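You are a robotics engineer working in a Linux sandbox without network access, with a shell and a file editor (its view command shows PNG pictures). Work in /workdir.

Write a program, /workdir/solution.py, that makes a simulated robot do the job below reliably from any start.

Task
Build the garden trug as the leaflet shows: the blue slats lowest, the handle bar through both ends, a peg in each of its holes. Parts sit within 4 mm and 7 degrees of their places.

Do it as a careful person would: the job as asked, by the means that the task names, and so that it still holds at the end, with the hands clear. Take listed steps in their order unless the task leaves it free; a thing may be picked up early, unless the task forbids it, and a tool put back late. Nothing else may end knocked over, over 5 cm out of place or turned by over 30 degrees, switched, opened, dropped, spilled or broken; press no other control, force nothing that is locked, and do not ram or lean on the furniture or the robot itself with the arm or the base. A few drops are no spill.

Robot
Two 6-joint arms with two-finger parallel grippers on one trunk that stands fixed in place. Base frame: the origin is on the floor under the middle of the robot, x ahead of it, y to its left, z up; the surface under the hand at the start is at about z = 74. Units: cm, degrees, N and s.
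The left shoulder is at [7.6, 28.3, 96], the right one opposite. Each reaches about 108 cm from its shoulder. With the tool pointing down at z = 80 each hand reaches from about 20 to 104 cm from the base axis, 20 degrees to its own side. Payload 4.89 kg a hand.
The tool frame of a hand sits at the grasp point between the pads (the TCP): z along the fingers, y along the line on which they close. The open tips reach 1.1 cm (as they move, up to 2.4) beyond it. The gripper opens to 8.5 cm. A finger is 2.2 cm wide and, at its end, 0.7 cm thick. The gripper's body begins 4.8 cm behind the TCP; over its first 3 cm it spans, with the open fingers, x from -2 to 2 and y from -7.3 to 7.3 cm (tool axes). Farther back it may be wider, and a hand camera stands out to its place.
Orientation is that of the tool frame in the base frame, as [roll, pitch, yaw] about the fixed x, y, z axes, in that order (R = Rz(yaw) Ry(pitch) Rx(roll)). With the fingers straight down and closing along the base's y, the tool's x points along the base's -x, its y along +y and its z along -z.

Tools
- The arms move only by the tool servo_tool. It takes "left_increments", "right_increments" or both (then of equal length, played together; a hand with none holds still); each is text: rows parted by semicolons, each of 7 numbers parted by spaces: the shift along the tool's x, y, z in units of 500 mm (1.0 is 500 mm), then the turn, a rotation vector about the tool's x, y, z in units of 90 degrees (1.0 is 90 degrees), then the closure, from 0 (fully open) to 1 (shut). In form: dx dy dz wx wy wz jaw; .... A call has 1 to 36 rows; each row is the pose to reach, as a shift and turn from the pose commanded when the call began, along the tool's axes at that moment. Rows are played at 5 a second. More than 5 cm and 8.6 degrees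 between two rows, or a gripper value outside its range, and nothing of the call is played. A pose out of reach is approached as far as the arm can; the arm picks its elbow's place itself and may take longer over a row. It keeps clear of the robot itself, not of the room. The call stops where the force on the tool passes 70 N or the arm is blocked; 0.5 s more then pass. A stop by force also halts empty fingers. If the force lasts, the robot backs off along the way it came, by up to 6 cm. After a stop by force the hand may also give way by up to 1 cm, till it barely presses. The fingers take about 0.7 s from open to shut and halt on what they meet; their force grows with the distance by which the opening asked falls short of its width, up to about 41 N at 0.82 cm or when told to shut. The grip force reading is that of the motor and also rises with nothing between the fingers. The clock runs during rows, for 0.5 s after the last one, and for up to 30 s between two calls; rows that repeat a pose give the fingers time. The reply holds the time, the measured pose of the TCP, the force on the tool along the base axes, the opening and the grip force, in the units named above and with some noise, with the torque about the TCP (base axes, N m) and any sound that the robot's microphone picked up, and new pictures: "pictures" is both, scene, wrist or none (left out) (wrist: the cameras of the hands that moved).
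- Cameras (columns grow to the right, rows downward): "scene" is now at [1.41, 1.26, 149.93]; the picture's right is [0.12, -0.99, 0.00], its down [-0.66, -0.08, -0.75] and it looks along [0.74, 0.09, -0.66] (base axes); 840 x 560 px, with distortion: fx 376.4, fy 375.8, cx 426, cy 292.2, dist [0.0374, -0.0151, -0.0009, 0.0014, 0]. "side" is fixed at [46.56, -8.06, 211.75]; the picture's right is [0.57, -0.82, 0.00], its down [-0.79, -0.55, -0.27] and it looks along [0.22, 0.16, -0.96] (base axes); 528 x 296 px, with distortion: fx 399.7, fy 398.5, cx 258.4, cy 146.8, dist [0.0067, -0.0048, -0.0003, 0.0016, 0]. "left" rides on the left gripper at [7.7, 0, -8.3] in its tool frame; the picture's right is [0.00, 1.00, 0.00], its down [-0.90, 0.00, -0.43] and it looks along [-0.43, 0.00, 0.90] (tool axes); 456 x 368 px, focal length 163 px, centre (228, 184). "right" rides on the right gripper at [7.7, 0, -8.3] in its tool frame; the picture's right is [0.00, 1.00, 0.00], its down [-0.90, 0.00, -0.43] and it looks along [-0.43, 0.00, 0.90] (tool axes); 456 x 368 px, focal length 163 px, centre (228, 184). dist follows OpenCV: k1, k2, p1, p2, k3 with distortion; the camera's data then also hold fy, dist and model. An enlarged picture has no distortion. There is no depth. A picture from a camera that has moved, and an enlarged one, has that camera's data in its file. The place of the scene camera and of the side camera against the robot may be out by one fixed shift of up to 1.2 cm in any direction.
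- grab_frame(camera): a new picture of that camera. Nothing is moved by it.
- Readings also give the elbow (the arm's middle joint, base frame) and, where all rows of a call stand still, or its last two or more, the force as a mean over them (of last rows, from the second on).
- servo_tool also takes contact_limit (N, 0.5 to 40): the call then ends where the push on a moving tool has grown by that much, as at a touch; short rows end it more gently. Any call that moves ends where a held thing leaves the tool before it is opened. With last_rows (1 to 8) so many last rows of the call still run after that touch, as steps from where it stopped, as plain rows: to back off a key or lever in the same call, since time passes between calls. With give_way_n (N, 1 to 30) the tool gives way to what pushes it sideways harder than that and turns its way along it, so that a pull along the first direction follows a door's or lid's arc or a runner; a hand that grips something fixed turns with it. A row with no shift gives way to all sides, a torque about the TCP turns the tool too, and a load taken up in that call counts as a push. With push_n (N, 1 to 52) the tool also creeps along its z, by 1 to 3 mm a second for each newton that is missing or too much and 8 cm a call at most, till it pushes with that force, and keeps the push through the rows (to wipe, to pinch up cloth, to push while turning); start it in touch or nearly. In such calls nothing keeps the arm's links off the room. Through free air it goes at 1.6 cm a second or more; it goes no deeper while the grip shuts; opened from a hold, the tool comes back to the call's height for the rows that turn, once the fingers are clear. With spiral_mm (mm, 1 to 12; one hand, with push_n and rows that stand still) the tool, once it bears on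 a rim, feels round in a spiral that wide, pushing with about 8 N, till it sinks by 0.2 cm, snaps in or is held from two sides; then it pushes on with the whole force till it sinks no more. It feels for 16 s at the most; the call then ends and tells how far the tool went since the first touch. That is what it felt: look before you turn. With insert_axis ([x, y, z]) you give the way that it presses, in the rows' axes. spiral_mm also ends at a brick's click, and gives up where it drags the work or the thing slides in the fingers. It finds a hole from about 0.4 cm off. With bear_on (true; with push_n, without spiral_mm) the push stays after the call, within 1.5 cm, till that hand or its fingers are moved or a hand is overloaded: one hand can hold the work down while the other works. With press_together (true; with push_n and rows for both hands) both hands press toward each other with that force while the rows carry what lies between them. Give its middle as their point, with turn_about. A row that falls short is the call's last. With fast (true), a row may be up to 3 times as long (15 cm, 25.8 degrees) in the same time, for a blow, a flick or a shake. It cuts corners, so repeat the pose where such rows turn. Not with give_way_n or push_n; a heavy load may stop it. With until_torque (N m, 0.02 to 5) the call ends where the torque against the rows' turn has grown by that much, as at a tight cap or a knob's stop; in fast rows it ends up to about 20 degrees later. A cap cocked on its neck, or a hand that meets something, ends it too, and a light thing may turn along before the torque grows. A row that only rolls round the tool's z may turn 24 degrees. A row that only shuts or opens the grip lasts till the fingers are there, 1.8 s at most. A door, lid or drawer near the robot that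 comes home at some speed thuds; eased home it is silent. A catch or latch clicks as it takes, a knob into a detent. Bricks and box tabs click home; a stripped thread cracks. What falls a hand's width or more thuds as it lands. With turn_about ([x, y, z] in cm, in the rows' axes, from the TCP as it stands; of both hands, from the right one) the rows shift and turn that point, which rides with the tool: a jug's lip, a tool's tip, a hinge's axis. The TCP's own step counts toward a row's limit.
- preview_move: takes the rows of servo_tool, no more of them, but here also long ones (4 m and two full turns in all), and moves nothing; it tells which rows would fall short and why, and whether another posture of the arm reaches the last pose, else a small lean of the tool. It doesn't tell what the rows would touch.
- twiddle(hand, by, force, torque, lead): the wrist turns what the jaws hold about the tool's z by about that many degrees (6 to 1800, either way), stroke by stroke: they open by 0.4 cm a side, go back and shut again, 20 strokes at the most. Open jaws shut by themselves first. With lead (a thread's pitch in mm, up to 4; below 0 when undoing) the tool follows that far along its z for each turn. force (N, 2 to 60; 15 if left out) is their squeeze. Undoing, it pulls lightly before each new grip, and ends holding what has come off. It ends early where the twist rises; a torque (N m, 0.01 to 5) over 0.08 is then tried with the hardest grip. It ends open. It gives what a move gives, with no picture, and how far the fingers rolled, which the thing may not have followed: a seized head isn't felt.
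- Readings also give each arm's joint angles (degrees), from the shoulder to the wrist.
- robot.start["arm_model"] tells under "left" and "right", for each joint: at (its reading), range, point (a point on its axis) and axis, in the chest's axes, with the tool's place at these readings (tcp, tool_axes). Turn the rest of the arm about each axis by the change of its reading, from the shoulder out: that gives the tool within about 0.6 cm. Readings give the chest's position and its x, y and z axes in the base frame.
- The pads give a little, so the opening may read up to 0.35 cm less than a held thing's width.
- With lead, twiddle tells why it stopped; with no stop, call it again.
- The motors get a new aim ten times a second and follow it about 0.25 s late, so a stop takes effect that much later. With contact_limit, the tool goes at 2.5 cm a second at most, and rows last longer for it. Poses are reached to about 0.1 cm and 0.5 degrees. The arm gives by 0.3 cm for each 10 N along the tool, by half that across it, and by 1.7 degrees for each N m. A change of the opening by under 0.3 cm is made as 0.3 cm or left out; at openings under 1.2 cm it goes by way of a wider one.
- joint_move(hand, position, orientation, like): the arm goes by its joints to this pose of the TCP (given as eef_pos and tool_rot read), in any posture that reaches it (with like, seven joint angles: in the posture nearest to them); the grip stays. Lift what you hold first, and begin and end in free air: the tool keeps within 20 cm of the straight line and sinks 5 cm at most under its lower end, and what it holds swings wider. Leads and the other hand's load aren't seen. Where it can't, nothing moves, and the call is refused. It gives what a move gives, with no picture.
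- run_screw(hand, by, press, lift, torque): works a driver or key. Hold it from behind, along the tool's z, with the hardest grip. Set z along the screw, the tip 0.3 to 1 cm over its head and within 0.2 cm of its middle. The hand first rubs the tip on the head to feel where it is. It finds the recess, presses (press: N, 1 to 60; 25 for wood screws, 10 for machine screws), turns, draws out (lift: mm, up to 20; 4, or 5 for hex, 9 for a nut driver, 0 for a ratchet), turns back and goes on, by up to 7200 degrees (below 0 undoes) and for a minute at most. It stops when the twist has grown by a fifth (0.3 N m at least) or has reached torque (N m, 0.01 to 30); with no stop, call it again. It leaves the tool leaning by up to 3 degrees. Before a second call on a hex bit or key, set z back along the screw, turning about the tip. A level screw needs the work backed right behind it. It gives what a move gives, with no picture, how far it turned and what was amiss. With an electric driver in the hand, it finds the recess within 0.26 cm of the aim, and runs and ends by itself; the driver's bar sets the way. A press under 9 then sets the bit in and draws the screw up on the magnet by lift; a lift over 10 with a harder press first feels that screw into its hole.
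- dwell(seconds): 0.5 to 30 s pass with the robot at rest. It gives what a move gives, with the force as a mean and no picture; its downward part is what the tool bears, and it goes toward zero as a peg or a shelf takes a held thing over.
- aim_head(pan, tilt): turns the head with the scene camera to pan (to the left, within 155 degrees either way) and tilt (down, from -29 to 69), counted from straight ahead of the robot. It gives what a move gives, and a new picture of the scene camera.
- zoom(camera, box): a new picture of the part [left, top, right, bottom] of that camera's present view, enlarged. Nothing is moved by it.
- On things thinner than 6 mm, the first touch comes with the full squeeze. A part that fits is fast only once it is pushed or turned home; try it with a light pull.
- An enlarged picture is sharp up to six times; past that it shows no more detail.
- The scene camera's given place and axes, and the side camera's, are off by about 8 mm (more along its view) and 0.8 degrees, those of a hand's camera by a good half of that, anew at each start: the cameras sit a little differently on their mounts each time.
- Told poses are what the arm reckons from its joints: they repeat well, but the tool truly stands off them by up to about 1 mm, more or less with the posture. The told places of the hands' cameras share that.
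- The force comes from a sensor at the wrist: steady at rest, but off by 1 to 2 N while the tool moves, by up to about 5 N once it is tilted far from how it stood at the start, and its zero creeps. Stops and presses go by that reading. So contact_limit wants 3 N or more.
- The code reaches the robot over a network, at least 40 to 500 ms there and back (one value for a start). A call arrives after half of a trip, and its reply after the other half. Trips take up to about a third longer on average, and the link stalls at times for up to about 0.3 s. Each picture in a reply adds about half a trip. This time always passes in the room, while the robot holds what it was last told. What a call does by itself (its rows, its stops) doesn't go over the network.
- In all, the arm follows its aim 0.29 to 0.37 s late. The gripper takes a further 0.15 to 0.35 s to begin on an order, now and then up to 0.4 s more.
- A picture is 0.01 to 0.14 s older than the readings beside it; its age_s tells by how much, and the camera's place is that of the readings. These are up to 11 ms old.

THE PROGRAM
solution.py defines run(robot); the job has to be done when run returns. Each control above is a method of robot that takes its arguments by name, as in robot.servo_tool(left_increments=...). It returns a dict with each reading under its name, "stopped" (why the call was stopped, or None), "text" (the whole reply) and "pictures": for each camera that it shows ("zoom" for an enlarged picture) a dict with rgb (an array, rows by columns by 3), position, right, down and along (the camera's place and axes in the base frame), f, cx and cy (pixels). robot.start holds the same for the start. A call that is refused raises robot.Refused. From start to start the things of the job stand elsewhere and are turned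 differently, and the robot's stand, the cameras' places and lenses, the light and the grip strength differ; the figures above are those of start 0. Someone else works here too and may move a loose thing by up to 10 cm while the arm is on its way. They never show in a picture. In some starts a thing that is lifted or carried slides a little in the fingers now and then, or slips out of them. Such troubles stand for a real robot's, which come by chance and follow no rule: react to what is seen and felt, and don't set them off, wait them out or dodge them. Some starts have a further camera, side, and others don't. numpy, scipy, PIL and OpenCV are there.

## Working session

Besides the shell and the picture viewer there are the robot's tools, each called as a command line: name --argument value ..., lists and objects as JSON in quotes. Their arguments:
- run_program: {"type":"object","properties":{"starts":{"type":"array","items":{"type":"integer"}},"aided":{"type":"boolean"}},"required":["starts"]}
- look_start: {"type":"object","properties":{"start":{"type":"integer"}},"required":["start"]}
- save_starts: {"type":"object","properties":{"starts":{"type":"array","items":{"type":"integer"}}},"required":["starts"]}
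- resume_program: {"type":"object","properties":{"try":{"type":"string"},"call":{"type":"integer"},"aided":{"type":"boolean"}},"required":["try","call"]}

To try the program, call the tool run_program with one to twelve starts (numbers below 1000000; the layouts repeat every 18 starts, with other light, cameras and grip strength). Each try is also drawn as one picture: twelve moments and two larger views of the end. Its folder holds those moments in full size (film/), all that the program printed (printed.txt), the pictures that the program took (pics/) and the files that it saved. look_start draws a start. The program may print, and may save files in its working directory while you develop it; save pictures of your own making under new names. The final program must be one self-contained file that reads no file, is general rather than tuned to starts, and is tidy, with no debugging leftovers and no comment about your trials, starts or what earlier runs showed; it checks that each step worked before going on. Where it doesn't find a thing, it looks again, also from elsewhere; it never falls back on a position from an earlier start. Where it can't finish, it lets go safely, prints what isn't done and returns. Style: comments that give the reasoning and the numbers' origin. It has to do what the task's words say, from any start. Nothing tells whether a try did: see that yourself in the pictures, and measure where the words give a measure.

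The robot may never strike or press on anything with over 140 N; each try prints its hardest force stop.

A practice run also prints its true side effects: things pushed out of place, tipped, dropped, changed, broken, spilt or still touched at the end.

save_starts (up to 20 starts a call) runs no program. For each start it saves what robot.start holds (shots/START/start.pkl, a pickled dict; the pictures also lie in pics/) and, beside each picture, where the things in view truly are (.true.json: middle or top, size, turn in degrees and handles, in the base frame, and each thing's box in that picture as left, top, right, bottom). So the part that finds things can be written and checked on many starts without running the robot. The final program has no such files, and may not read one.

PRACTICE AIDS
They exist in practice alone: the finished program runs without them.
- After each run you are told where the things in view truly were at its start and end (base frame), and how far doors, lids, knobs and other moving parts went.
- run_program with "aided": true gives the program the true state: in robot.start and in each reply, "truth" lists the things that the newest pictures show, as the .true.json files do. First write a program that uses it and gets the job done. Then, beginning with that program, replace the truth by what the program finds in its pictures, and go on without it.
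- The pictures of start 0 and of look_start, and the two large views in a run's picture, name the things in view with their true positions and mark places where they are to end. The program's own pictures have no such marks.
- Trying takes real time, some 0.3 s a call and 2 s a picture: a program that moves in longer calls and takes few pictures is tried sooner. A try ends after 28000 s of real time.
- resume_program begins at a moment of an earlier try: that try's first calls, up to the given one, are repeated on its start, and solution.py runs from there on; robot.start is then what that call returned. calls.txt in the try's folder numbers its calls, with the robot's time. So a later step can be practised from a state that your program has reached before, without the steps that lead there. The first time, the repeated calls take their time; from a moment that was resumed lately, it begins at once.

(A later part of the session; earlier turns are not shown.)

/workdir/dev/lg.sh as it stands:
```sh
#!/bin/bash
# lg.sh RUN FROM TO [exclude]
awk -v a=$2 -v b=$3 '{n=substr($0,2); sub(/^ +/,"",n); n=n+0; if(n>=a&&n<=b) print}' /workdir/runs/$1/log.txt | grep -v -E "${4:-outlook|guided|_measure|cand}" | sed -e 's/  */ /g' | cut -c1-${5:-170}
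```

run_program --starts '[52,63,55,68,64,56,58,61,75,83,84,71]'

```text
start 52: the program ran to its end; ended at 608 s after 279 calls; force stops 0; side effects: none; picture: runs/016_start52/film.png
truly, at the start (base frame, cm): trug frame middle [82.1, 15.6, 83.0], turned -76.0 degrees; side slat middle [79.6, 42.5, 76.5], turned -90.0 degrees; side slat middle [79.6, -12.5, 76.5], turned -90.0 degrees; side slat middle [84.4, 42.5, 76.5], turned -90.0 degrees; side slat middle [84.4, -12.5, 76.5], turned -90.0 degrees; handle bar middle [62.9, 22.9, 75.0], turned -86.0 degrees; locking peg middle [55.4, -8.7, 76.5], turned -165.0 degrees; locking peg middle [75.7, -24.2, 76.5], turned -14.0 degrees
truly, at the end (base frame, cm): trug frame middle [82.1, 15.6, 83.0], turned -76.0 degrees; side slat middle [86.6, 16.7, 77.1], turned 104.0 degrees; side slat middle [77.5, 14.4, 77.1], turned 104.0 degrees; side slat middle [86.7, 16.6, 80.9], turned 104.0 degrees; side slat middle [77.5, 14.5, 80.9], turned 104.0 degrees; handle bar middle [82.0, 15.6, 88.9], turned 104.0 degrees; locking peg middle [85.0, 3.0, 89.6], turned 104.0 degrees; locking peg middle [79.0, 28.2, 89.6], turned -61.0 degrees

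start 63: the program ran to its end; ended at 631 s after 317 calls; force stops 0; side effects: none; picture: runs/016_start63/film.png
truly, at the start (base frame, cm): trug frame middle [91.1, 17.6, 83.0], turned -83.0 degrees; side slat middle [89.6, 47.5, 76.5], turned -90.0 degrees; side slat middle [89.6, -7.5, 76.5], turned -90.0 degrees; side slat middle [94.4, 47.5, 76.5], turned -90.0 degrees; side slat middle [94.4, -7.5, 76.5], turned -90.0 degrees; handle bar middle [70.4, 22.8, 75.0], turned 84.0 degrees; locking peg middle [78.6, 15.5, 76.5], turned -129.0 degrees; locking peg middle [83.3, -13.5, 76.5], turned -171.0 degrees
truly, at the end (base frame, cm): trug frame middle [91.1, 17.6, 83.0], turned -83.0 degrees; side slat middle [95.8, 18.2, 77.1], turned -82.0 degrees; side slat middle [86.5, 16.9, 77.1], turned 97.0 degrees; side slat middle [95.7, 18.3, 80.9], turned 98.0 degrees; side slat middle [86.5, 17.0, 80.9], turned -83.0 degrees; handle bar middle [91.1, 17.6, 88.9], turned 97.0 degrees; locking peg middle [89.5, 30.4, 89.6], turned 173.0 degrees; locking peg middle [92.7, 4.7, 89.6], turned -123.0 degrees

start 55: the program ran to its end; ended at 1221 s after 499 calls; force stops 0; side effects: none; picture: runs/016_start55/film.png
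truly, at the start (base frame, cm): trug frame middle [86.0, 20.8, 83.0], turned -112.0 degrees; side slat middle [84.6, 47.5, 76.5], turned -90.0 degrees; side slat middle [84.6, -7.5, 76.5], turned -90.0 degrees; side slat middle [89.4, 47.5, 76.5], turned -90.0 degrees; side slat middle [89.4, -7.5, 76.5], turned -90.0 degrees; handle bar middle [65.8, 19.7, 75.0], turned -74.0 degrees; locking peg middle [95.0, -5.8, 76.5], turned -10.0 degrees; locking peg middle [66.4, -10.7, 76.5], turned 166.0 degrees
truly, at the end (base frame, cm): trug frame middle [86.1, 20.8, 83.0], turned -112.0 degrees; side slat middle [90.5, 19.1, 77.1], turned 68.0 degrees; side slat middle [81.7, 22.5, 77.1], turned -112.0 degrees; side slat middle [90.4, 19.1, 80.9], turned -112.0 degrees; side slat middle [81.7, 22.5, 80.9], turned 68.0 degrees; handle bar middle [86.0, 20.8, 88.9], turned -112.0 degrees; locking peg middle [90.8, 32.9, 89.6], turned 72.0 degrees; locking peg middle [81.1, 8.7, 89.6], turned -125.0 degrees
[197] >>> Trouble: the bar slipped out of the right hand.
[224] >>> Trouble: the bar slipped out of the right hand.
[304] >>> Trouble: the peg slipped out of the left hand.
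[363] >>> Trouble: the peg slipped out of the left hand.

start 68: the program ran to its end; ended at 954 s after 390 calls; force stops 0; side effects: none; picture: runs/016_start68/film.png
truly, at the start (base frame, cm): trug frame middle [86.4, 22.0, 83.0], turned -101.0 degrees; side slat middle [84.6, 47.5, 76.5], turned -90.0 degrees; side slat middle [84.6, -7.5, 76.5], turned -90.0 degrees; side slat middle [89.4, 47.5, 76.5], turned -90.0 degrees; side slat middle [89.4, -7.5, 76.5], turned -90.0 degrees; handle bar middle [67.4, 30.5, 75.0], turned 98.0 degrees; locking peg middle [74.3, 21.7, 76.5], turned 32.0 degrees; locking peg middle [75.4, 3.8, 76.5], turned -93.0 degrees
truly, at the end (base frame, cm): trug frame middle [86.4, 22.0, 83.0], turned -101.0 degrees; side slat middle [90.9, 21.1, 77.1], turned -101.0 degrees; side slat middle [81.7, 22.9, 77.1], turned -101.0 degrees; side slat middle [90.9, 21.1, 80.9], turned -101.0 degrees; side slat middle [81.7, 22.8, 80.9], turned 79.0 degrees; handle bar middle [86.3, 22.0, 88.9], turned 79.0 degrees; locking peg middle [88.7, 34.8, 89.6], turned 113.0 degrees; locking peg middle [83.9, 9.3, 89.6], turned -177.0 degrees
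[143] >>> Trouble: the plain slat slipped out of the right hand.
[220] >>> Trouble: the fingers shut to 0.0 cm on the bar.
[249] >>> Trouble: the bar slipped out of the left hand.

start 64: the program ran to its end; ended at 649 s after 307 calls; force stops 0; side effects: none; picture: runs/016_start64/film.png
truly, at the start (base frame, cm): trug frame middle [82.0, 9.3, 83.0], turned 96.0 degrees; side slat middle [79.6, 37.5, 76.5], turned -90.0 degrees; side slat middle [79.6, -17.5, 76.5], turned -90.0 degrees; side slat middle [84.4, 37.5, 76.5], turned -90.0 degrees; side slat middle [84.4, -17.5, 76.5], turned -90.0 degrees; handle bar middle [62.1, 5.8, 75.0], turned -61.0 degrees; locking peg middle [64.2, -15.2, 76.5], turned 6.0 degrees; locking peg middle [93.7, -17.1, 76.5], turned -36.0 degrees
truly, at the end (base frame, cm): trug frame middle [82.0, 9.2, 83.0], turned 96.0 degrees; side slat middle [86.7, 9.6, 77.1], turned -84.0 degrees; side slat middle [77.3, 8.7, 77.1], turned 96.0 degrees; side slat middle [86.7, 9.6, 80.9], turned 96.0 degrees; side slat middle [77.3, 8.8, 80.9], turned -84.0 degrees; handle bar middle [82.0, 9.2, 88.9], turned 96.0 degrees; locking peg middle [83.3, -3.7, 89.6], turned 81.0 degrees; locking peg middle [80.8, 22.1, 89.6], turned -100.0 degrees

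start 56: the program ran to its end; ended at 1170 s after 398 calls; force stops 0; side effects: none; picture: runs/016_start56/film.png
truly, at the start (base frame, cm): trug frame middle [72.5, 21.5, 83.0], turned -92.0 degrees; side slat middle [69.6, 47.5, 76.5], turned -90.0 degrees; side slat middle [69.6, -7.5, 76.5], turned -90.0 degrees; side slat middle [74.4, 47.5, 76.5], turned -90.0 degrees; side slat middle [74.4, -7.5, 76.5], turned -90.0 degrees; handle bar middle [58.9, 19.3, 75.0], turned -102.0 degrees; locking peg middle [63.3, 41.6, 76.5], turned 113.0 degrees; locking peg middle [85.4, -4.6, 76.5], turned 110.0 degrees
truly, at the end (base frame, cm): trug frame middle [72.5, 21.6, 83.0], turned -92.0 degrees; side slat middle [77.2, 21.5, 77.1], turned 88.0 degrees; side slat middle [67.8, 21.8, 77.1], turned -92.0 degrees; side slat middle [77.2, 21.4, 80.9], turned 88.0 degrees; side slat middle [67.9, 21.7, 80.9], turned -92.0 degrees; handle bar middle [72.6, 21.6, 88.9], turned -92.0 degrees; locking peg middle [63.3, 41.6, 76.5], turned 113.0 degrees; locking peg middle [85.4, -4.6, 76.5], turned 110.0 degrees
[208] >>> Trouble: the bar does not sit in its place.
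[280] >>> Trouble: there is nothing to be seen that makes the bar through both ends.
[339] >>> Trouble: there is nothing to be seen that makes the bar through both ends.
[398] >>> Trouble: there is nothing to be seen that makes the bar through both ends.
[398] >>> Not done: the bar through both ends.
[398] >>> Not done: a peg in the bar.
[398] >>> Not done: a peg in the bar.

start 58: the program ran to its end; ended at 710 s after 314 calls; force stops 0; side effects: none; picture: runs/016_start58/film.png
truly, at the start (base frame, cm): trug frame middle [73.1, 17.5, 83.0], turned -93.0 degrees; side slat middle [74.6, 47.5, 76.5], turned -90.0 degrees; side slat middle [74.6, -7.5, 76.5], turned -90.0 degrees; side slat middle [79.4, 47.5, 76.5], turned -90.0 degrees; side slat middle [79.4, -7.5, 76.5], turned -90.0 degrees; handle bar middle [56.6, -0.9, 75.0], turned 68.0 degrees; locking peg middle [83.6, 33.2, 76.5], turned 52.0 degrees; locking peg middle [85.1, 3.0, 76.5], turned 136.0 degrees
truly, at the end (base frame, cm): trug frame middle [73.1, 17.5, 83.0], turned -93.0 degrees; side slat middle [77.8, 17.3, 77.1], turned 87.0 degrees; side slat middle [68.4, 17.7, 77.1], turned -93.0 degrees; side slat middle [77.8, 17.3, 80.9], turned 87.0 degrees; side slat middle [68.5, 17.8, 80.9], turned -93.0 degrees; handle bar middle [73.1, 17.5, 88.9], turned -93.0 degrees; locking peg middle [73.7, 30.5, 89.6], turned 160.0 degrees; locking peg middle [72.5, 4.6, 89.6], turned -92.0 degrees

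start 61: the program ran to its end; ended at 833 s after 351 calls; force stops 0; side effects: none; picture: runs/016_start61/film.png
truly, at the start (base frame, cm): trug frame middle [74.0, 12.6, 83.0], turned -93.0 degrees; side slat middle [74.6, 37.5, 76.5], turned -90.0 degrees; side slat middle [74.6, -17.5, 76.5], turned -90.0 degrees; side slat middle [79.4, 37.5, 76.5], turned -90.0 degrees; side slat middle [79.4, -17.5, 76.5], turned -90.0 degrees; handle bar middle [60.8, 19.8, 75.0], turned -104.0 degrees; locking peg middle [83.1, 1.3, 76.5], turned 67.0 degrees; locking peg middle [60.7, -2.2, 76.5], turned -81.0 degrees
truly, at the end (base frame, cm): trug frame middle [74.0, 12.6, 83.0], turned -93.0 degrees; side slat middle [78.6, 12.3, 77.1], turned 87.0 degrees; side slat middle [69.2, 12.9, 77.1], turned -93.0 degrees; side slat middle [78.6, 12.3, 80.9], turned 87.0 degrees; side slat middle [69.3, 12.7, 80.9], turned -93.0 degrees; handle bar middle [74.0, 12.5, 88.9], turned -93.0 degrees; locking peg middle [73.3, -0.4, 89.6], turned 42.0 degrees; locking peg middle [74.7, 25.5, 89.6], turned 38.0 degrees
[125] >>> Trouble: the plain slat is not where it was.
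[152] >>> Trouble: the plain slat slipped out of the left hand.

start 75: the program ran to its end; ended at 1225 s after 421 calls; force stops 0; side effects: none; picture: runs/016_start75/film.png
truly, at the start (base frame, cm): trug frame middle [81.8, 5.7, 83.0], turned -75.0 degrees; side slat middle [84.6, 32.5, 76.5], turned -90.0 degrees; side slat middle [84.6, -22.5, 76.5], turned -90.0 degrees; side slat middle [89.4, 32.5, 76.5], turned -90.0 degrees; side slat middle [89.4, -22.5, 76.5], turned -90.0 degrees; handle bar middle [65.2, 10.7, 75.0], turned 94.0 degrees; locking peg middle [77.6, -29.2, 76.5], turned 84.0 degrees; locking peg middle [61.1, -9.9, 76.5], turned 16.0 degrees
truly, at the end (base frame, cm): trug frame middle [77.3, 11.6, 83.0], turned -79.0 degrees; side slat middle [81.9, 12.5, 77.1], turned 101.0 degrees; side slat middle [72.7, 10.7, 77.1], turned -79.0 degrees; side slat middle [81.9, 12.5, 80.9], turned 101.0 degrees; side slat middle [72.7, 10.7, 80.9], turned -79.0 degrees; handle bar middle [77.3, 11.6, 88.9], turned 101.0 degrees; locking peg middle [77.6, -29.2, 76.5], turned 84.0 degrees; locking peg middle [61.1, -9.9, 76.5], turned 16.0 degrees
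[ 26] >>> Trouble: the cameras do not agree on where the frame stands.
[228] >>> Trouble: the bar does not sit in its place.
[301] >>> Trouble: there is nothing to be seen that makes the bar through both ends.
[361] >>> Trouble: there is nothing to be seen that makes the bar through both ends.
[421] >>> Trouble: there is nothing to be seen that makes the bar through both ends.
[421] >>> Not done: the bar through both ends.
[421] >>> Not done: a peg in the bar.
[421] >>> Not done: a peg in the bar.

start 83: the program ran to its end; ended at 740 s after 323 calls; force stops 0; side effects: none; picture: runs/016_start83/film.png
truly, at the start (base frame, cm): trug frame middle [85.4, 22.2, 83.0], turned -90.0 degrees; side slat middle [84.6, 52.5, 76.5], turned -90.0 degrees; side slat middle [84.6, -2.5, 76.5], turned -90.0 degrees; side slat middle [89.4, 52.5, 76.5], turned -90.0 degrees; side slat middle [89.4, -2.5, 76.5], turned -90.0 degrees; handle bar middle [68.8, 10.4, 75.0], turned -86.0 degrees; locking peg middle [73.5, 17.4, 76.5], turned -34.0 degrees; locking peg middle [73.3, 13.6, 76.5], turned 168.0 degrees
truly, at the end (base frame, cm): trug frame middle [85.3, 22.2, 83.0], turned -89.0 degrees; side slat middle [90.0, 22.3, 77.1], turned -89.0 degrees; side slat middle [80.6, 22.1, 77.1], turned 91.0 degrees; side slat middle [90.0, 22.2, 80.9], turned 91.0 degrees; side slat middle [80.6, 22.1, 80.9], turned 91.0 degrees; handle bar middle [85.3, 22.1, 88.9], turned 90.0 degrees; locking peg middle [85.2, 35.0, 89.6], turned 75.0 degrees; locking peg middle [85.3, 9.1, 89.6], turned -133.0 degrees

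start 84: the program ran to its end; ended at 878 s after 381 calls; force stops 0; side effects: none; picture: runs/016_start84/film.png
truly, at the start (base frame, cm): trug frame middle [74.0, 20.0, 83.0], turned -90.0 degrees; side slat middle [74.6, 47.5, 76.5], turned -90.0 degrees; side slat middle [74.6, -7.5, 76.5], turned -90.0 degrees; side slat middle [79.4, 47.5, 76.5], turned -90.0 degrees; side slat middle [79.4, -7.5, 76.5], turned -90.0 degrees; handle bar middle [64.0, 20.6, 75.0], turned 86.0 degrees; locking peg middle [55.4, 12.1, 76.5], turned 72.0 degrees; locking peg middle [82.6, 12.1, 76.5], turned 145.0 degrees
truly, at the end (base frame, cm): trug frame middle [72.4, 17.5, 83.0], turned -89.0 degrees; side slat middle [77.0, 17.6, 77.1], turned 91.0 degrees; side slat middle [67.7, 17.4, 77.1], turned -89.0 degrees; side slat middle [77.0, 17.6, 80.9], turned 91.0 degrees; side slat middle [67.7, 17.3, 80.9], turned -89.0 degrees; handle bar middle [72.4, 17.4, 88.9], turned 91.0 degrees; locking peg middle [72.6, 4.5, 89.6], turned 47.0 degrees; locking peg middle [72.3, 30.4, 89.6], turned -158.0 degrees
[ 26] >>> Trouble: the cameras do not agree on where the frame stands.
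[103] >>> Trouble: the blue slat slipped out of the left hand.
[197] >>> Trouble: the plain slat slipped out of the right hand.
[294] >>> Trouble: the peg slipped out of the left hand.

start 71: the program ran to its end; ended at 647 s after 275 calls; force stops 0; side effects: none; picture: runs/016_start71/film.png
truly, at the start (base frame, cm): trug frame middle [79.8, 9.3, 83.0], turned -89.0 degrees; side slat middle [79.6, 37.5, 76.5], turned -90.0 degrees; side slat middle [79.6, -17.5, 76.5], turned -90.0 degrees; side slat middle [84.4, 37.5, 76.5], turned -90.0 degrees; side slat middle [84.4, -17.5, 76.5], turned -90.0 degrees; handle bar middle [68.4, 9.0, 75.0], turned -90.0 degrees; locking peg middle [61.3, -18.6, 76.5], turned 44.0 degrees; locking peg middle [64.7, 0.8, 76.5], turned 78.0 degrees
truly, at the end (base frame, cm): trug frame middle [79.8, 9.3, 83.0], turned -89.0 degrees; side slat middle [84.4, 9.4, 77.1], turned 91.0 degrees; side slat middle [75.1, 9.3, 77.1], turned 90.0 degrees; side slat middle [84.5, 9.4, 80.9], turned 91.0 degrees; side slat middle [75.1, 9.3, 80.9], turned -89.0 degrees; handle bar middle [79.8, 9.3, 88.9], turned 91.0 degrees; locking peg middle [79.9, -3.7, 89.6], turned 118.0 degrees; locking peg middle [79.7, 22.2, 89.6], turned 17.0 degrees
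```

```bash
cd /workdir && dev/lg.sh 016_start56 190 290 | cut -c1-220 | head -90
```

```text
[190 446s] measured [-28.15 -0.1 -0.02] F [-0.1 -0.3 -1.6] w 2.0
[196 461s] measured [-5.5 -0.01 -0.01] F [ 0. -0.7 -1.3] w 2.0
[202 470s] measured [ 0.03 0.05 -0. ] F [ 0. -0.7 -1.2] w 2.0
[208 477s] fit o038_confirm.jpg bar 0.85 d0.24 [72.48 21.63 88.93] rpy[ 6. -0. 88.2]
[208 477s] lose bar [72.48 21.63 88.93] rpy[ 6. -0. 88.2]
[208 477s] >>> Trouble: the bar does not sit in its place.
[224 523s] RECOGNISE bar [72.48 21.63] False o039_recognise.jpg cpu 6.9
[235 562s] RECOGNISE bar [81.57 21.56] False o040_recognise.jpg cpu 8.6
[246 608s] RECOGNISE bar [77.57 -6.44] False o041_recognise.jpg cpu 6.6
[257 652s] RECOGNISE bar [77.57 49.56] False o042_recognise.jpg cpu 6.5
[269 699s] RECOGNISE bar [56.57 7.56] False o043_recognise.jpg cpu 6.4
[280 740s] RECOGNISE bar [56.57 39.56] False o044_recognise.jpg cpu 6.3
[280 740s] >>> Trouble: there is nothing to be seen that makes the bar through both ends.
```

```bash
cd /workdir && dev/lg.sh 016_start75 212 270 | cut -c1-220 | head -70; cat dev/lg.sh dev/stack.py
```

```text
[216 533s] measured [-5.51 0.04 0.06] F [ 0.6 -1.5 0. ] w 2.01
[221 539s] measured [-0.01 0.01 -0.08] F [ 0.4 -1.3 -0.1] w 2.01
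[228 547s] fit o044_confirm.jpg bar 0.86 d0.34 [77.17 11.59 88.84] rpy[ 5.5 -0.1 101.3]
[228 547s] lose bar [77.17 11.59 88.84] rpy[ 5.5 -0.1 101.3]
[228 547s] >>> Trouble: the bar does not sit in its place.
[244 590s] RECOGNISE bar [77.17 11.59] False o045_recognise.jpg cpu 7.5
[255 632s] RECOGNISE bar [86.38 11.66] False o046_recognise.jpg cpu 8.3
[266 673s] RECOGNISE bar [ 82.38 -16.34] False o047_recognise.jpg cpu 6.9
#!/bin/bash
# lg.sh RUN FROM TO [exclude]
awk -v a=$2 -v b=$3 '{n=substr($0,2); sub(/^ +/,"",n); n=n+0; if(n>=a&&n<=b) print}' /workdir/runs/$1/log.txt | grep -v -E "${4:-outlook|guided|_measure|cand}" | sed -e 's/  */ /g' | cut -c1-${5:-170}
import sys,cv2,glob,numpy as np
run=sys.argv[1];ims=[]
for k in sys.argv[2:]:
    f=glob.glob(f'{run}/o{int(k):03d}_*.jpg') if k.isdigit() else glob.glob(f'{run}/{k}')
    ims+=[cv2.imread(x) for x in sorted(f)]
w=max(i.shape[1] for i in ims)
cv2.imwrite('/workdir/tmp/a.jpg',np.vstack([np.pad(i,((0,0),(0,w-i.shape[1]),(0,0))) for i in ims]),[cv2.IMWRITE_JPEG_QUALITY,90])
```

```bash
cd /workdir && python3 dev/stack.py runs/016_start56 37 38 39 && dev/lg.sh 016_start56 202 236 'outlook' | head -60
```

```text
[202 470s] fit o037_measure.jpg bar 0.93 d0.04 | frame 0.83 d0.02 
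[202 470s] measured [ 0.03 0.05 -0. ] F [ 0. -0.7 -1.2] w 2.0
[203 473s] guided [ 0.02 -0.05 -0.02 0.04 0.17 -0.01] [ 0. -0.2 -1.5]
[208 477s] fit o038_confirm.jpg bar 0.85 d0.24 [72.48 21.63 88.93] rpy[ 6. -0. 88.2]
[208 477s] lose bar [72.48 21.63 88.93] rpy[ 6. -0. 88.2]
[208 477s] >>> Trouble: the bar does not sit in its place.
[224 523s] cand 0.82 [72.52 21.59 88.95] rpy[ 3.8 -0. 88.2]
[224 523s] cand 0.93 [72.59 21.6 88.9 ] rpy[-0.7 0. 88.2]
[224 523s] cand 0.42 [83.98 10.19 89.91] rpy[12.7 47.7 62.2]
[224 523s] cand 0.44 [84.35 9.25 89.44] rpy[102.8 43.7 67.6]
[224 523s] cand 0.43 [84.27 9.5 89.61] rpy[12.2 44.9 66.6]
[224 523s] cand 0.36 [84.06 11.07 89.98] rpy[167.6 52.1 58.7]
[224 523s] cand 0.36 [89.63 38.08 85.6 ] rpy[156.9 -23.2 85.6]
[224 523s] cand 0.38 [89.61 38.04 85.54] rpy[155.6 -23.5 86. ]
[224 523s] cand 0.46 [89.82 38.49 85.18] rpy[ 78.2 -19.4 84.7]
[224 523s] cand 0.42 [89.79 38.14 85.55] rpy[ 78.2 -22.6 85. ]
[224 523s] cand 0.45 [87.76 51.62 83.45] rpy[-178.5 -22.8 78.5]
[224 523s] cand 0.51 [87.6 52.36 82.06] rpy[ 3.9 -19.2 80.8]
[224 523s] cand 0.5 [87.58 52.36 82.07] rpy[ 90.5 -19.1 80.6]
[224 523s] cand 0.5 [87.86 52.4 81.8 ] rpy[ 90.8 -17.9 79.4]
[224 523s] RECOGNISE bar [72.48 21.63] False o039_recognise.jpg cpu 6.9
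[235 562s] cand 0.94 [72.58 21.6 88.91] rpy[ 0.1 -0.1 88.2]
[235 562s] cand 0.94 [72.58 21.6 88.91] rpy[-0.1 -0.1 88.2]
[235 562s] cand 0.48 [73.37 26.04 88.35] rpy[-1.4 5.5 81.9]
[235 562s] cand 0.48 [72.26 15.56 89.02] rpy[ 6.9 1.8 86.2]
[235 562s] cand 0.47 [72.18 15.15 89.09] rpy[97.7 1.7 86.3]
[235 562s] cand 0.41 [74.12 25.9 87.68] rpy[78.2 6.2 81. ]
[235 562s] cand 0.39 [88.71 37.24 87.12] rpy[126.9 -29.9 92.1]
[235 562s] cand 0.41 [88.44 36.97 87.55] rpy[ 37.6 -32.2 93.5]
[235 562s] cand 0.41 [89.02 37.6 86.61] rpy[128.1 -27.3 90.4]
[235 562s] cand 0.43 [89.12 37.79 86.01] rpy[ 76.8 -25.6 88.9]
[235 562s] cand 0.36 [87.33 24.08 82.18] rpy[ 49.6 -3.3 105.7]
[235 562s] cand 0.36 [87.17 24.49 82.22] rpy[144.2 -2.7 104.9]
[235 562s] cand 0.4 [87.34 24.09 82.3 ] rpy[111.2 -3. 105.6]
[235 562s] cand 0.41 [87.28 24.2 82.06] rpy[ 20.4 -1.7 105.4]
[235 562s] RECOGNISE bar [81.57 21.56] False o040_recognise.jpg cpu 8.6
```

View /workdir/tmp/a.jpg

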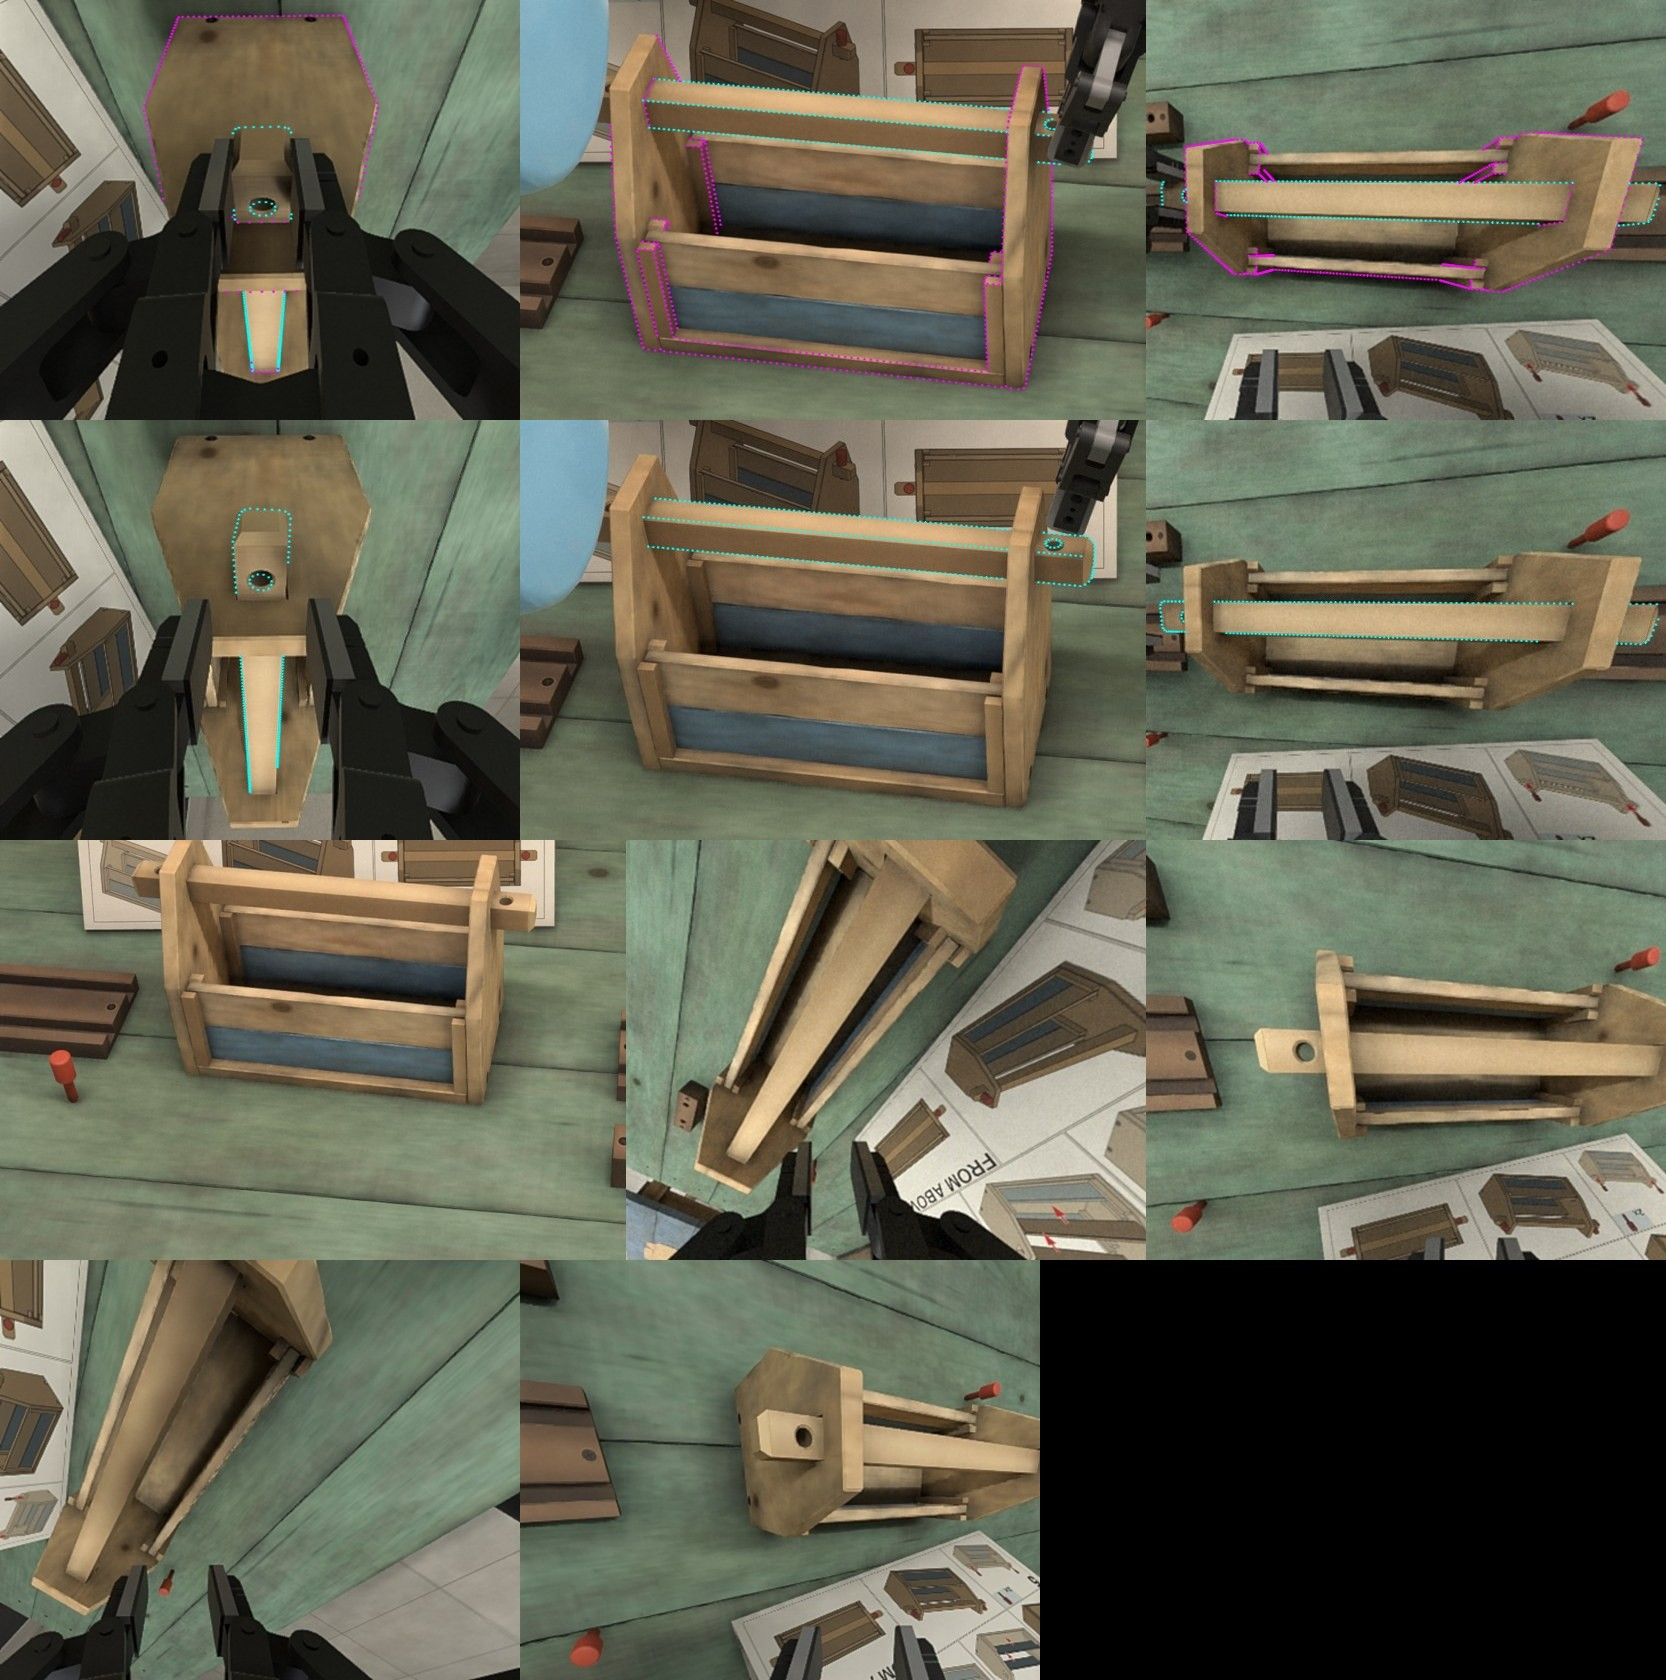

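```bash
cd /workdir && grep -h "SEATED bar" runs/01[2-6]*/log.txt | cut -c1-120; echo; grep -h "SEATED peg" runs/016*/log.txt | cut -c1-120; echo;  grep -h "SEATED .*slat" runs/016*/log.txt | cut -c1-120; cat dev/t_x.py; cat dev/world.py | head -60; ls runs/016_start56/*.pkl
```

```text
[237   498s] SEATED bar [-0.06 -0.07 -0.13 -0.36 -0.05  0.01]
[232   503s] SEATED bar [-0.06  0.03 -0.06 -0.66 -0.09  0.15]
[211   514s] SEATED bar [ 0.07  0.   -0.18 -0.43  0.    0.24]
[198   497s] SEATED bar [ 0.04 -0.   -0.12  0.25 -0.02  0.11]
[217   456s] SEATED bar [ 0.01  0.05 -0.12 -0.42 -0.15 -0.  ]
[211   437s] SEATED bar [-0.06  0.01 -0.16 -0.32  0.01  0.12]
[267   605s] SEATED bar [ 0.08  0.01 -0.21 -1.32 -0.27  0.14]
[205   489s] SEATED bar [ 0.02 -0.01 -0.15 -0.87 -0.02 -0.2 ]
[363   888s] SEATED bar [ 0.03 -0.04 -0.08  0.07  0.03 -0.16]
[264   656s] SEATED bar [-0.01  0.02 -0.11  0.27  0.   -0.09]
[334   831s] SEATED bar [-0.01  0.06 -0.   -0.63  0.11  0.04]
[401   868s] SEATED bar [-0.01  0.02 -0.16 -0.45  0.04  0.09]
[210   425s] SEATED bar [-0.02  0.01 -0.09 -1.34 -0.   -0.03]
[295   715s] SEATED bar [ 0.01  0.04 -0.1   0.02  0.08 -0.1 ]
[335   730s] SEATED bar [ 0.05  0.04 -0.11 -0.52 -0.06  0.05]
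[227   553s] SEATED bar [-0.07  0.06  0.07 -1.62 -0.01 -0.02]
[211   457s] SEATED bar [ 0.01 -0.03 -0.07  0.22 -0.03  0.21]
[211   453s] SEATED bar [ 0.07  0.01 -0.1  -0.02 -0.04  0.  ]
[199   453s] SEATED bar [ 0.   -0.03 -0.09 -0.46  0.01 -0.1 ]
[228   543s] SEATED bar [-0.04  0.03 -0.07 -0.47 -0.09 -0.07]
[199   456s] SEATED bar [-0.02  0.03 -0.08 -0.28 -0.1   0.12]
[207   458s] SEATED bar [ 0.02 -0.01 -0.13 -0.41  0.04  0.15]
[199   450s] SEATED bar [ 0.03  0.03 -0.06 -0.41  0.05 -0.11]
[287   677s] SEATED bar [ 0.06  0.03 -0.12 -0.49 -0.07 -0.06]
[226   541s] SEATED bar [-0.03  0.02 -0.09  0.31  0.04  0.24]
[270   666s] SEATED bar [-0.09 -0.02 -0.14 -0.27  0.02 -0.08]
[234   488s] SEATED bar [ 0.01  0.05 -0.13 -0.65 -0.04 -0.16]
[197   427s] SEATED bar [-0.01 -0.04 -0.06 -0.44 -0.05 -0.2 ]
[309   788s] SEATED bar [-0.11  0.05 -0.1  -0.45  0.02  0.03]
[199   472s] SEATED bar [-0.02  0.01 -0.11  0.46 -0.03 -0.13]
[241   594s] SEATED bar [ 0.09  0.03 -0.17 -0.15 -0.02 -0.12]
[277   654s] SEATED bar [-0.02  0.03 -0.12  0.45  0.1   0.09]

[236   523s] SEATED peg [ 0.03  0.05 -0.03  0.55 -0.55 -0.  ]
[274   597s] SEATED peg [ 0.01 -0.05 -0.02  0.22 -0.01 -0.  ]
[413  1029s] SEATED peg [ 0.09  0.06 -0.09  0.3   0.06  0.  ]
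[494  1206s] SEATED peg [ 0.01  0.03  0.04 -0.37  0.06 -0.  ]
[268   620s] SEATED peg [-0.01 -0.01 -0.01 -0.22 -0.14  0.  ]
[309   699s] SEATED peg [-0.03  0.04 -0.    0.43  0.05  0.  ]
[310   752s] SEATED peg [-0.01  0.01  0.04  0.38  0.03  0.  ]
[346   821s] SEATED peg [-0.02 -0.06  0.03  0.24 -0.1  -0.  ]
[274   564s] SEATED peg [0.01 0.03 0.01 0.39 0.18 0.  ]
[313   626s] SEATED peg [-0.04 -0.04  0.01  0.29 -0.06 -0.  ]
[236   500s] SEATED peg [ 0.    0.07 -0.06  0.03  0.04  0.  ]
[302   639s] SEATED peg [-0.01 -0.02 -0.04 -0.01  0.04 -0.  ]
[349   867s] SEATED peg [ 0.03  0.01 -0.04  0.3  -0.07 -0.  ]
[385   939s] SEATED peg [ 0.02 -0.03 -0.02 -0.08  0.21 -0.  ]
[234   557s] SEATED peg [ 0.02  0.03 -0.   -0.33  0.14 -0.  ]
[270   635s] SEATED peg [-0.05 -0.   -0.05  0.02  0.07  0.  ]
[278   668s] SEATED peg [-0.03  0.03  0.02 -0.05 -0.16  0.  ]
[319   735s] SEATED peg [-0.06  0.03 -0.02  0.54 -0.27 -0.  ]
[340   806s] SEATED peg [-0.02  0.02  0.01 -0.01 -0.03  0.  ]
[376   867s] SEATED peg [-0.04  0.01 -0.01 -0.02 -0.11  0.  ]

[ 63   146s] SEATED blue slat [-0.09  0.02 -0.04 -0.04  0.1  -0.21]
[ 96   232s] SEATED blue slat [-0.02 -0.01 -0.05  0.07  0.09 -0.21]
[131   300s] SEATED plain slat [-0.04 -0.04 -0.07 -1.46  0.01 -0.08]
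[162   370s] SEATED plain slat [-0.02  0.01 -0.07  0.63  0.16 -0.13]
[ 64   162s] SEATED blue slat [ 0.03  0.    0.03 -0.54  0.08 -0.33]
[101   250s] SEATED blue slat [ 0.07 -0.05 -0.12 -0.78 -0.55  0.07]
[134   318s] SEATED plain slat [ 0.1   0.01 -0.07 -1.55  0.03 -0.12]
[180   430s] SEATED plain slat [-0.02  0.03  0.01 -1.35  0.45 -0.35]
[ 68   166s] SEATED blue slat [ 0.04  0.02  0.02 -0.43 -0.1  -0.15]
[105   240s] SEATED blue slat [ 0.04  0.02 -0.   -0.25 -0.16  0.04]
[139   315s] SEATED plain slat [ 0.02  0.03 -0.03  0.05 -0.04 -0.07]
[172   403s] SEATED plain slat [-0.1  -0.03 -0.    0.48 -0.22  0.36]
[ 86   243s] SEATED blue slat [ 0.05  0.06 -0.06  0.41 -0.14  0.11]
[122   317s] SEATED blue slat [-0.21 -0.08 -0.17  0.11  0.11 -0.  ]
[156   390s] SEATED plain slat [ 0.1  -0.03 -0.   -0.35 -0.17  0.17]
[188   456s] SEATED plain slat [ 0.12  0.03  0.11 -0.92 -0.51  0.43]
[ 74   206s] SEATED blue slat [-0.    0.05  0.05  0.1  -0.17  0.25]
[114   285s] SEATED blue slat [ 0.05  0.08 -0.02  0.02  0.19 -0.3 ]
[197   520s] SEATED plain slat [ 0.09  0.09 -0.02 -0.15 -0.02  0.11]
[234   590s] SEATED plain slat [-0.08  0.03 -0.   -0.77 -0.04  0.1 ]
[ 67   146s] SEATED blue slat [ 0.01 -0.04 -0.06  0.36 -0.11  0.42]
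[117   258s] SEATED blue slat [-0.02 -0.01 -0.12  0.07 -0.25  0.18]
[149   327s] SEATED plain slat [ 0.06 -0.   -0.13 -0.64  0.17 -0.05]
[194   415s] SEATED plain slat [ 0.03 -0.06  0.02 -1.51  0.25 -0.24]
[ 59   146s] SEATED blue slat [-0.09 -0.02  0.08 -0.28 -0.06  0.15]
[ 92   215s] SEATED blue slat [-0.1  -0.02 -0.03 -0.12  0.17 -0.29]
[126   289s] SEATED plain slat [-0.1   0.01  0.   -0.26 -0.01  0.25]
[158   351s] SEATED plain slat [ 0.05  0.05 -0.07 -0.29  0.03 -0.08]
[ 59   157s] SEATED blue slat [ 0.02  0.09 -0.07  0.72  0.07 -0.01]
[ 96   246s] SEATED blue slat [-0.02  0.1   0.06 -0.29 -0.01  0.23]
[128   319s] SEATED plain slat [-0.    0.04 -0.07  1.2   0.14  0.01]
[204   518s] SEATED plain slat [-0.01  0.08 -0.07  0.84  0.26  0.07]
[ 62   160s] SEATED blue slat [ 0.04  0.07 -0.01 -0.26 -0.01  0.12]
[ 95   239s] SEATED blue slat [-0.04  0.1   0.06  4.49  0.04 -0.15]
[131   320s] SEATED plain slat [ 0.09  0.03 -0.02 -0.51  0.12 -0.25]
[162   388s] SEATED plain slat [ 0.08 -0.02  0.02 -0.49  0.02 -0.01]
[ 87   250s] SEATED blue slat [-0.07  0.08  0.03  0.1  -0.15  0.19]
[124   325s] SEATED blue slat [ 0.09  0.04  0.07 -0.35  0.02  0.06]
[158   403s] SEATED plain slat [-0.07 -0.04 -0.08 -1.77 -0.01  0.12]
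[191   471s] SEATED plain slat [ 0.07  0.09  0.16  1.38 -0.35  0.02]
[106   299s] SEATED blue slat [-0.02  0.02  0.05 -0.69  0.1   0.03]
[139   372s] SEATED blue slat [-0.07  0.09 -0.04 -0.34  0.08  0.01]
[171   439s] SEATED plain slat [-0.01 -0.03  0.   -1.04  0.06 -0.04]
[205   524s] SEATED plain slat [-0.09 -0.    0.01 -0.69  0.18  0.16]
[ 87   221s] SEATED blue slat [ 0.06  0.04 -0.1  -0.19 -0.07  0.15]
[146   372s] SEATED blue slat [ 0.01  0.01 -0.08 -0.09  0.09 -0.09]
[180   444s] SEATED plain slat [ 0.04  0.09 -0.06 -0.07  0.09  0.11]
[239   582s] SEATED plain slat [-0.01  0.   -0.03 -0.54  0.08 -0.06]
from world import *
for f in sorted(glob.glob('/workdir/runs/01[235]_*/d*_rec.pkl')):
    try: d=U(open(f,'rb')).load()
    except Exception as e: print(f,e);continue
    job,views,part=d['job'],d['views'],d['part']
    for s in {id(t.shape):t.shape for t in job.room.things}.values(): pass
    job.sight.recognise(part,views,d['spot'],d['hints'])
    n=int(f.split('/d')[-1][:4]);old=[l for l in open(f.rsplit('/',1)[0]+'/log.txt') if 'RECOGNISE' in l and int(l[1:].split()[0])==n]
    print(f[14:-4],part.name,part.pose is not None and fmt(part.pose),'| was',' '.join(old[0].split(']',2)[2].split())[:52] if old else '',flush=True)
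"""Offline worlds from the saved truths."""
import sys; sys.path.insert(0,'/workdir/dev')
from lib import *
import pickle,json,glob,time
np.set_printoptions(precision=1,suppress=True,linewidth=180)
class R:
    class Refused(Exception): pass
def world(n):
    r=R();r.start=pickle.load(open(f'/workdir/shots/{n}/start.pkl','rb'));job=Job(r);s,room=job.sight,job.room
    th={}
    for f in glob.glob(f'/workdir/shots/{n}/pics/*.true.json'):
        for t in json.load(open(f))['things']: th[(t['name'],*t['centre'])]=t
    th=list(th.values());at=lambda t,z:shift(*t['centre'][:2],z)@turn('z',t['yaw'])
    sl=sorted([t for t in th if t['name']=='side slat'],key=lambda t:t['centre'][0]);bx=sl[0]['centre'][0];ys=sorted(t['centre'][1] for t in sl)
    room.table=Thing('table',Shape([box((bx-28,bx+42),(ys[0]-35,ys[-1]+37),(-3,0))],step=10),shift(z=74))
    s.enter(s.frame,at([t for t in th if t['name']=='trug frame'][0],74))
    for p,t in zip([p for p in s.parts if 'slat' in p.name],sl):
        s.enter(p,at(t,76.5));room.things.append(Thing('rack',RACK,at(t,74)))
    s.enter(job.bar,at([t for t in th if t['name']=='handle bar'][0],75))
    for p,t in zip(s.parts[5:],[t for t in th if t['name']=='locking peg']): s.enter(p,at(t,76.5))
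    s.enter(s.block,shift(bx-8.7,ys[0]+2.5,74)@turn('z',90))
    s.enter(s.leaflet,shift(max(bx+15,s.frame.pose[0,3]+13),s.frame.pose[1,3]+3,74)@turn('z',-90))
    for a in job.rig.arms: a.pose=a.aim=a.rest
    return job

class U(pickle.Unpickler):
    def persistent_load(s,p):
        if p[0]=='shape': return globals()[p[1]]
        r=R();r.start=p[1];return r
def undump(f): return U(open(glob.glob('/workdir/runs/'+f+'*.pkl')[0],'rb')).load()
def fmt(T): return f"{T[:3,3]} rpy{Rotation.from_matrix(T[:3,:3]).as_euler('xyz',degrees=True).round()}"
runs/016_start56/d0146_route.pkl
runs/016_start56/d0224_rec.pkl
runs/016_start56/d0235_rec.pkl
runs/016_start56/d0246_rec.pkl
runs/016_start56/d0257_rec.pkl
runs/016_start56/d0269_rec.pkl
runs/016_start56/d0280_rec.pkl
runs/016_start56/d0294_rec.pkl
runs/016_start56/d0305_rec.pkl
runs/016_start56/d0316_rec.pkl
runs/016_start56/d0328_rec.pkl
runs/016_start56/d0339_rec.pkl
runs/016_start56/d0353_rec.pkl
runs/016_start56/d0364_rec.pkl
```

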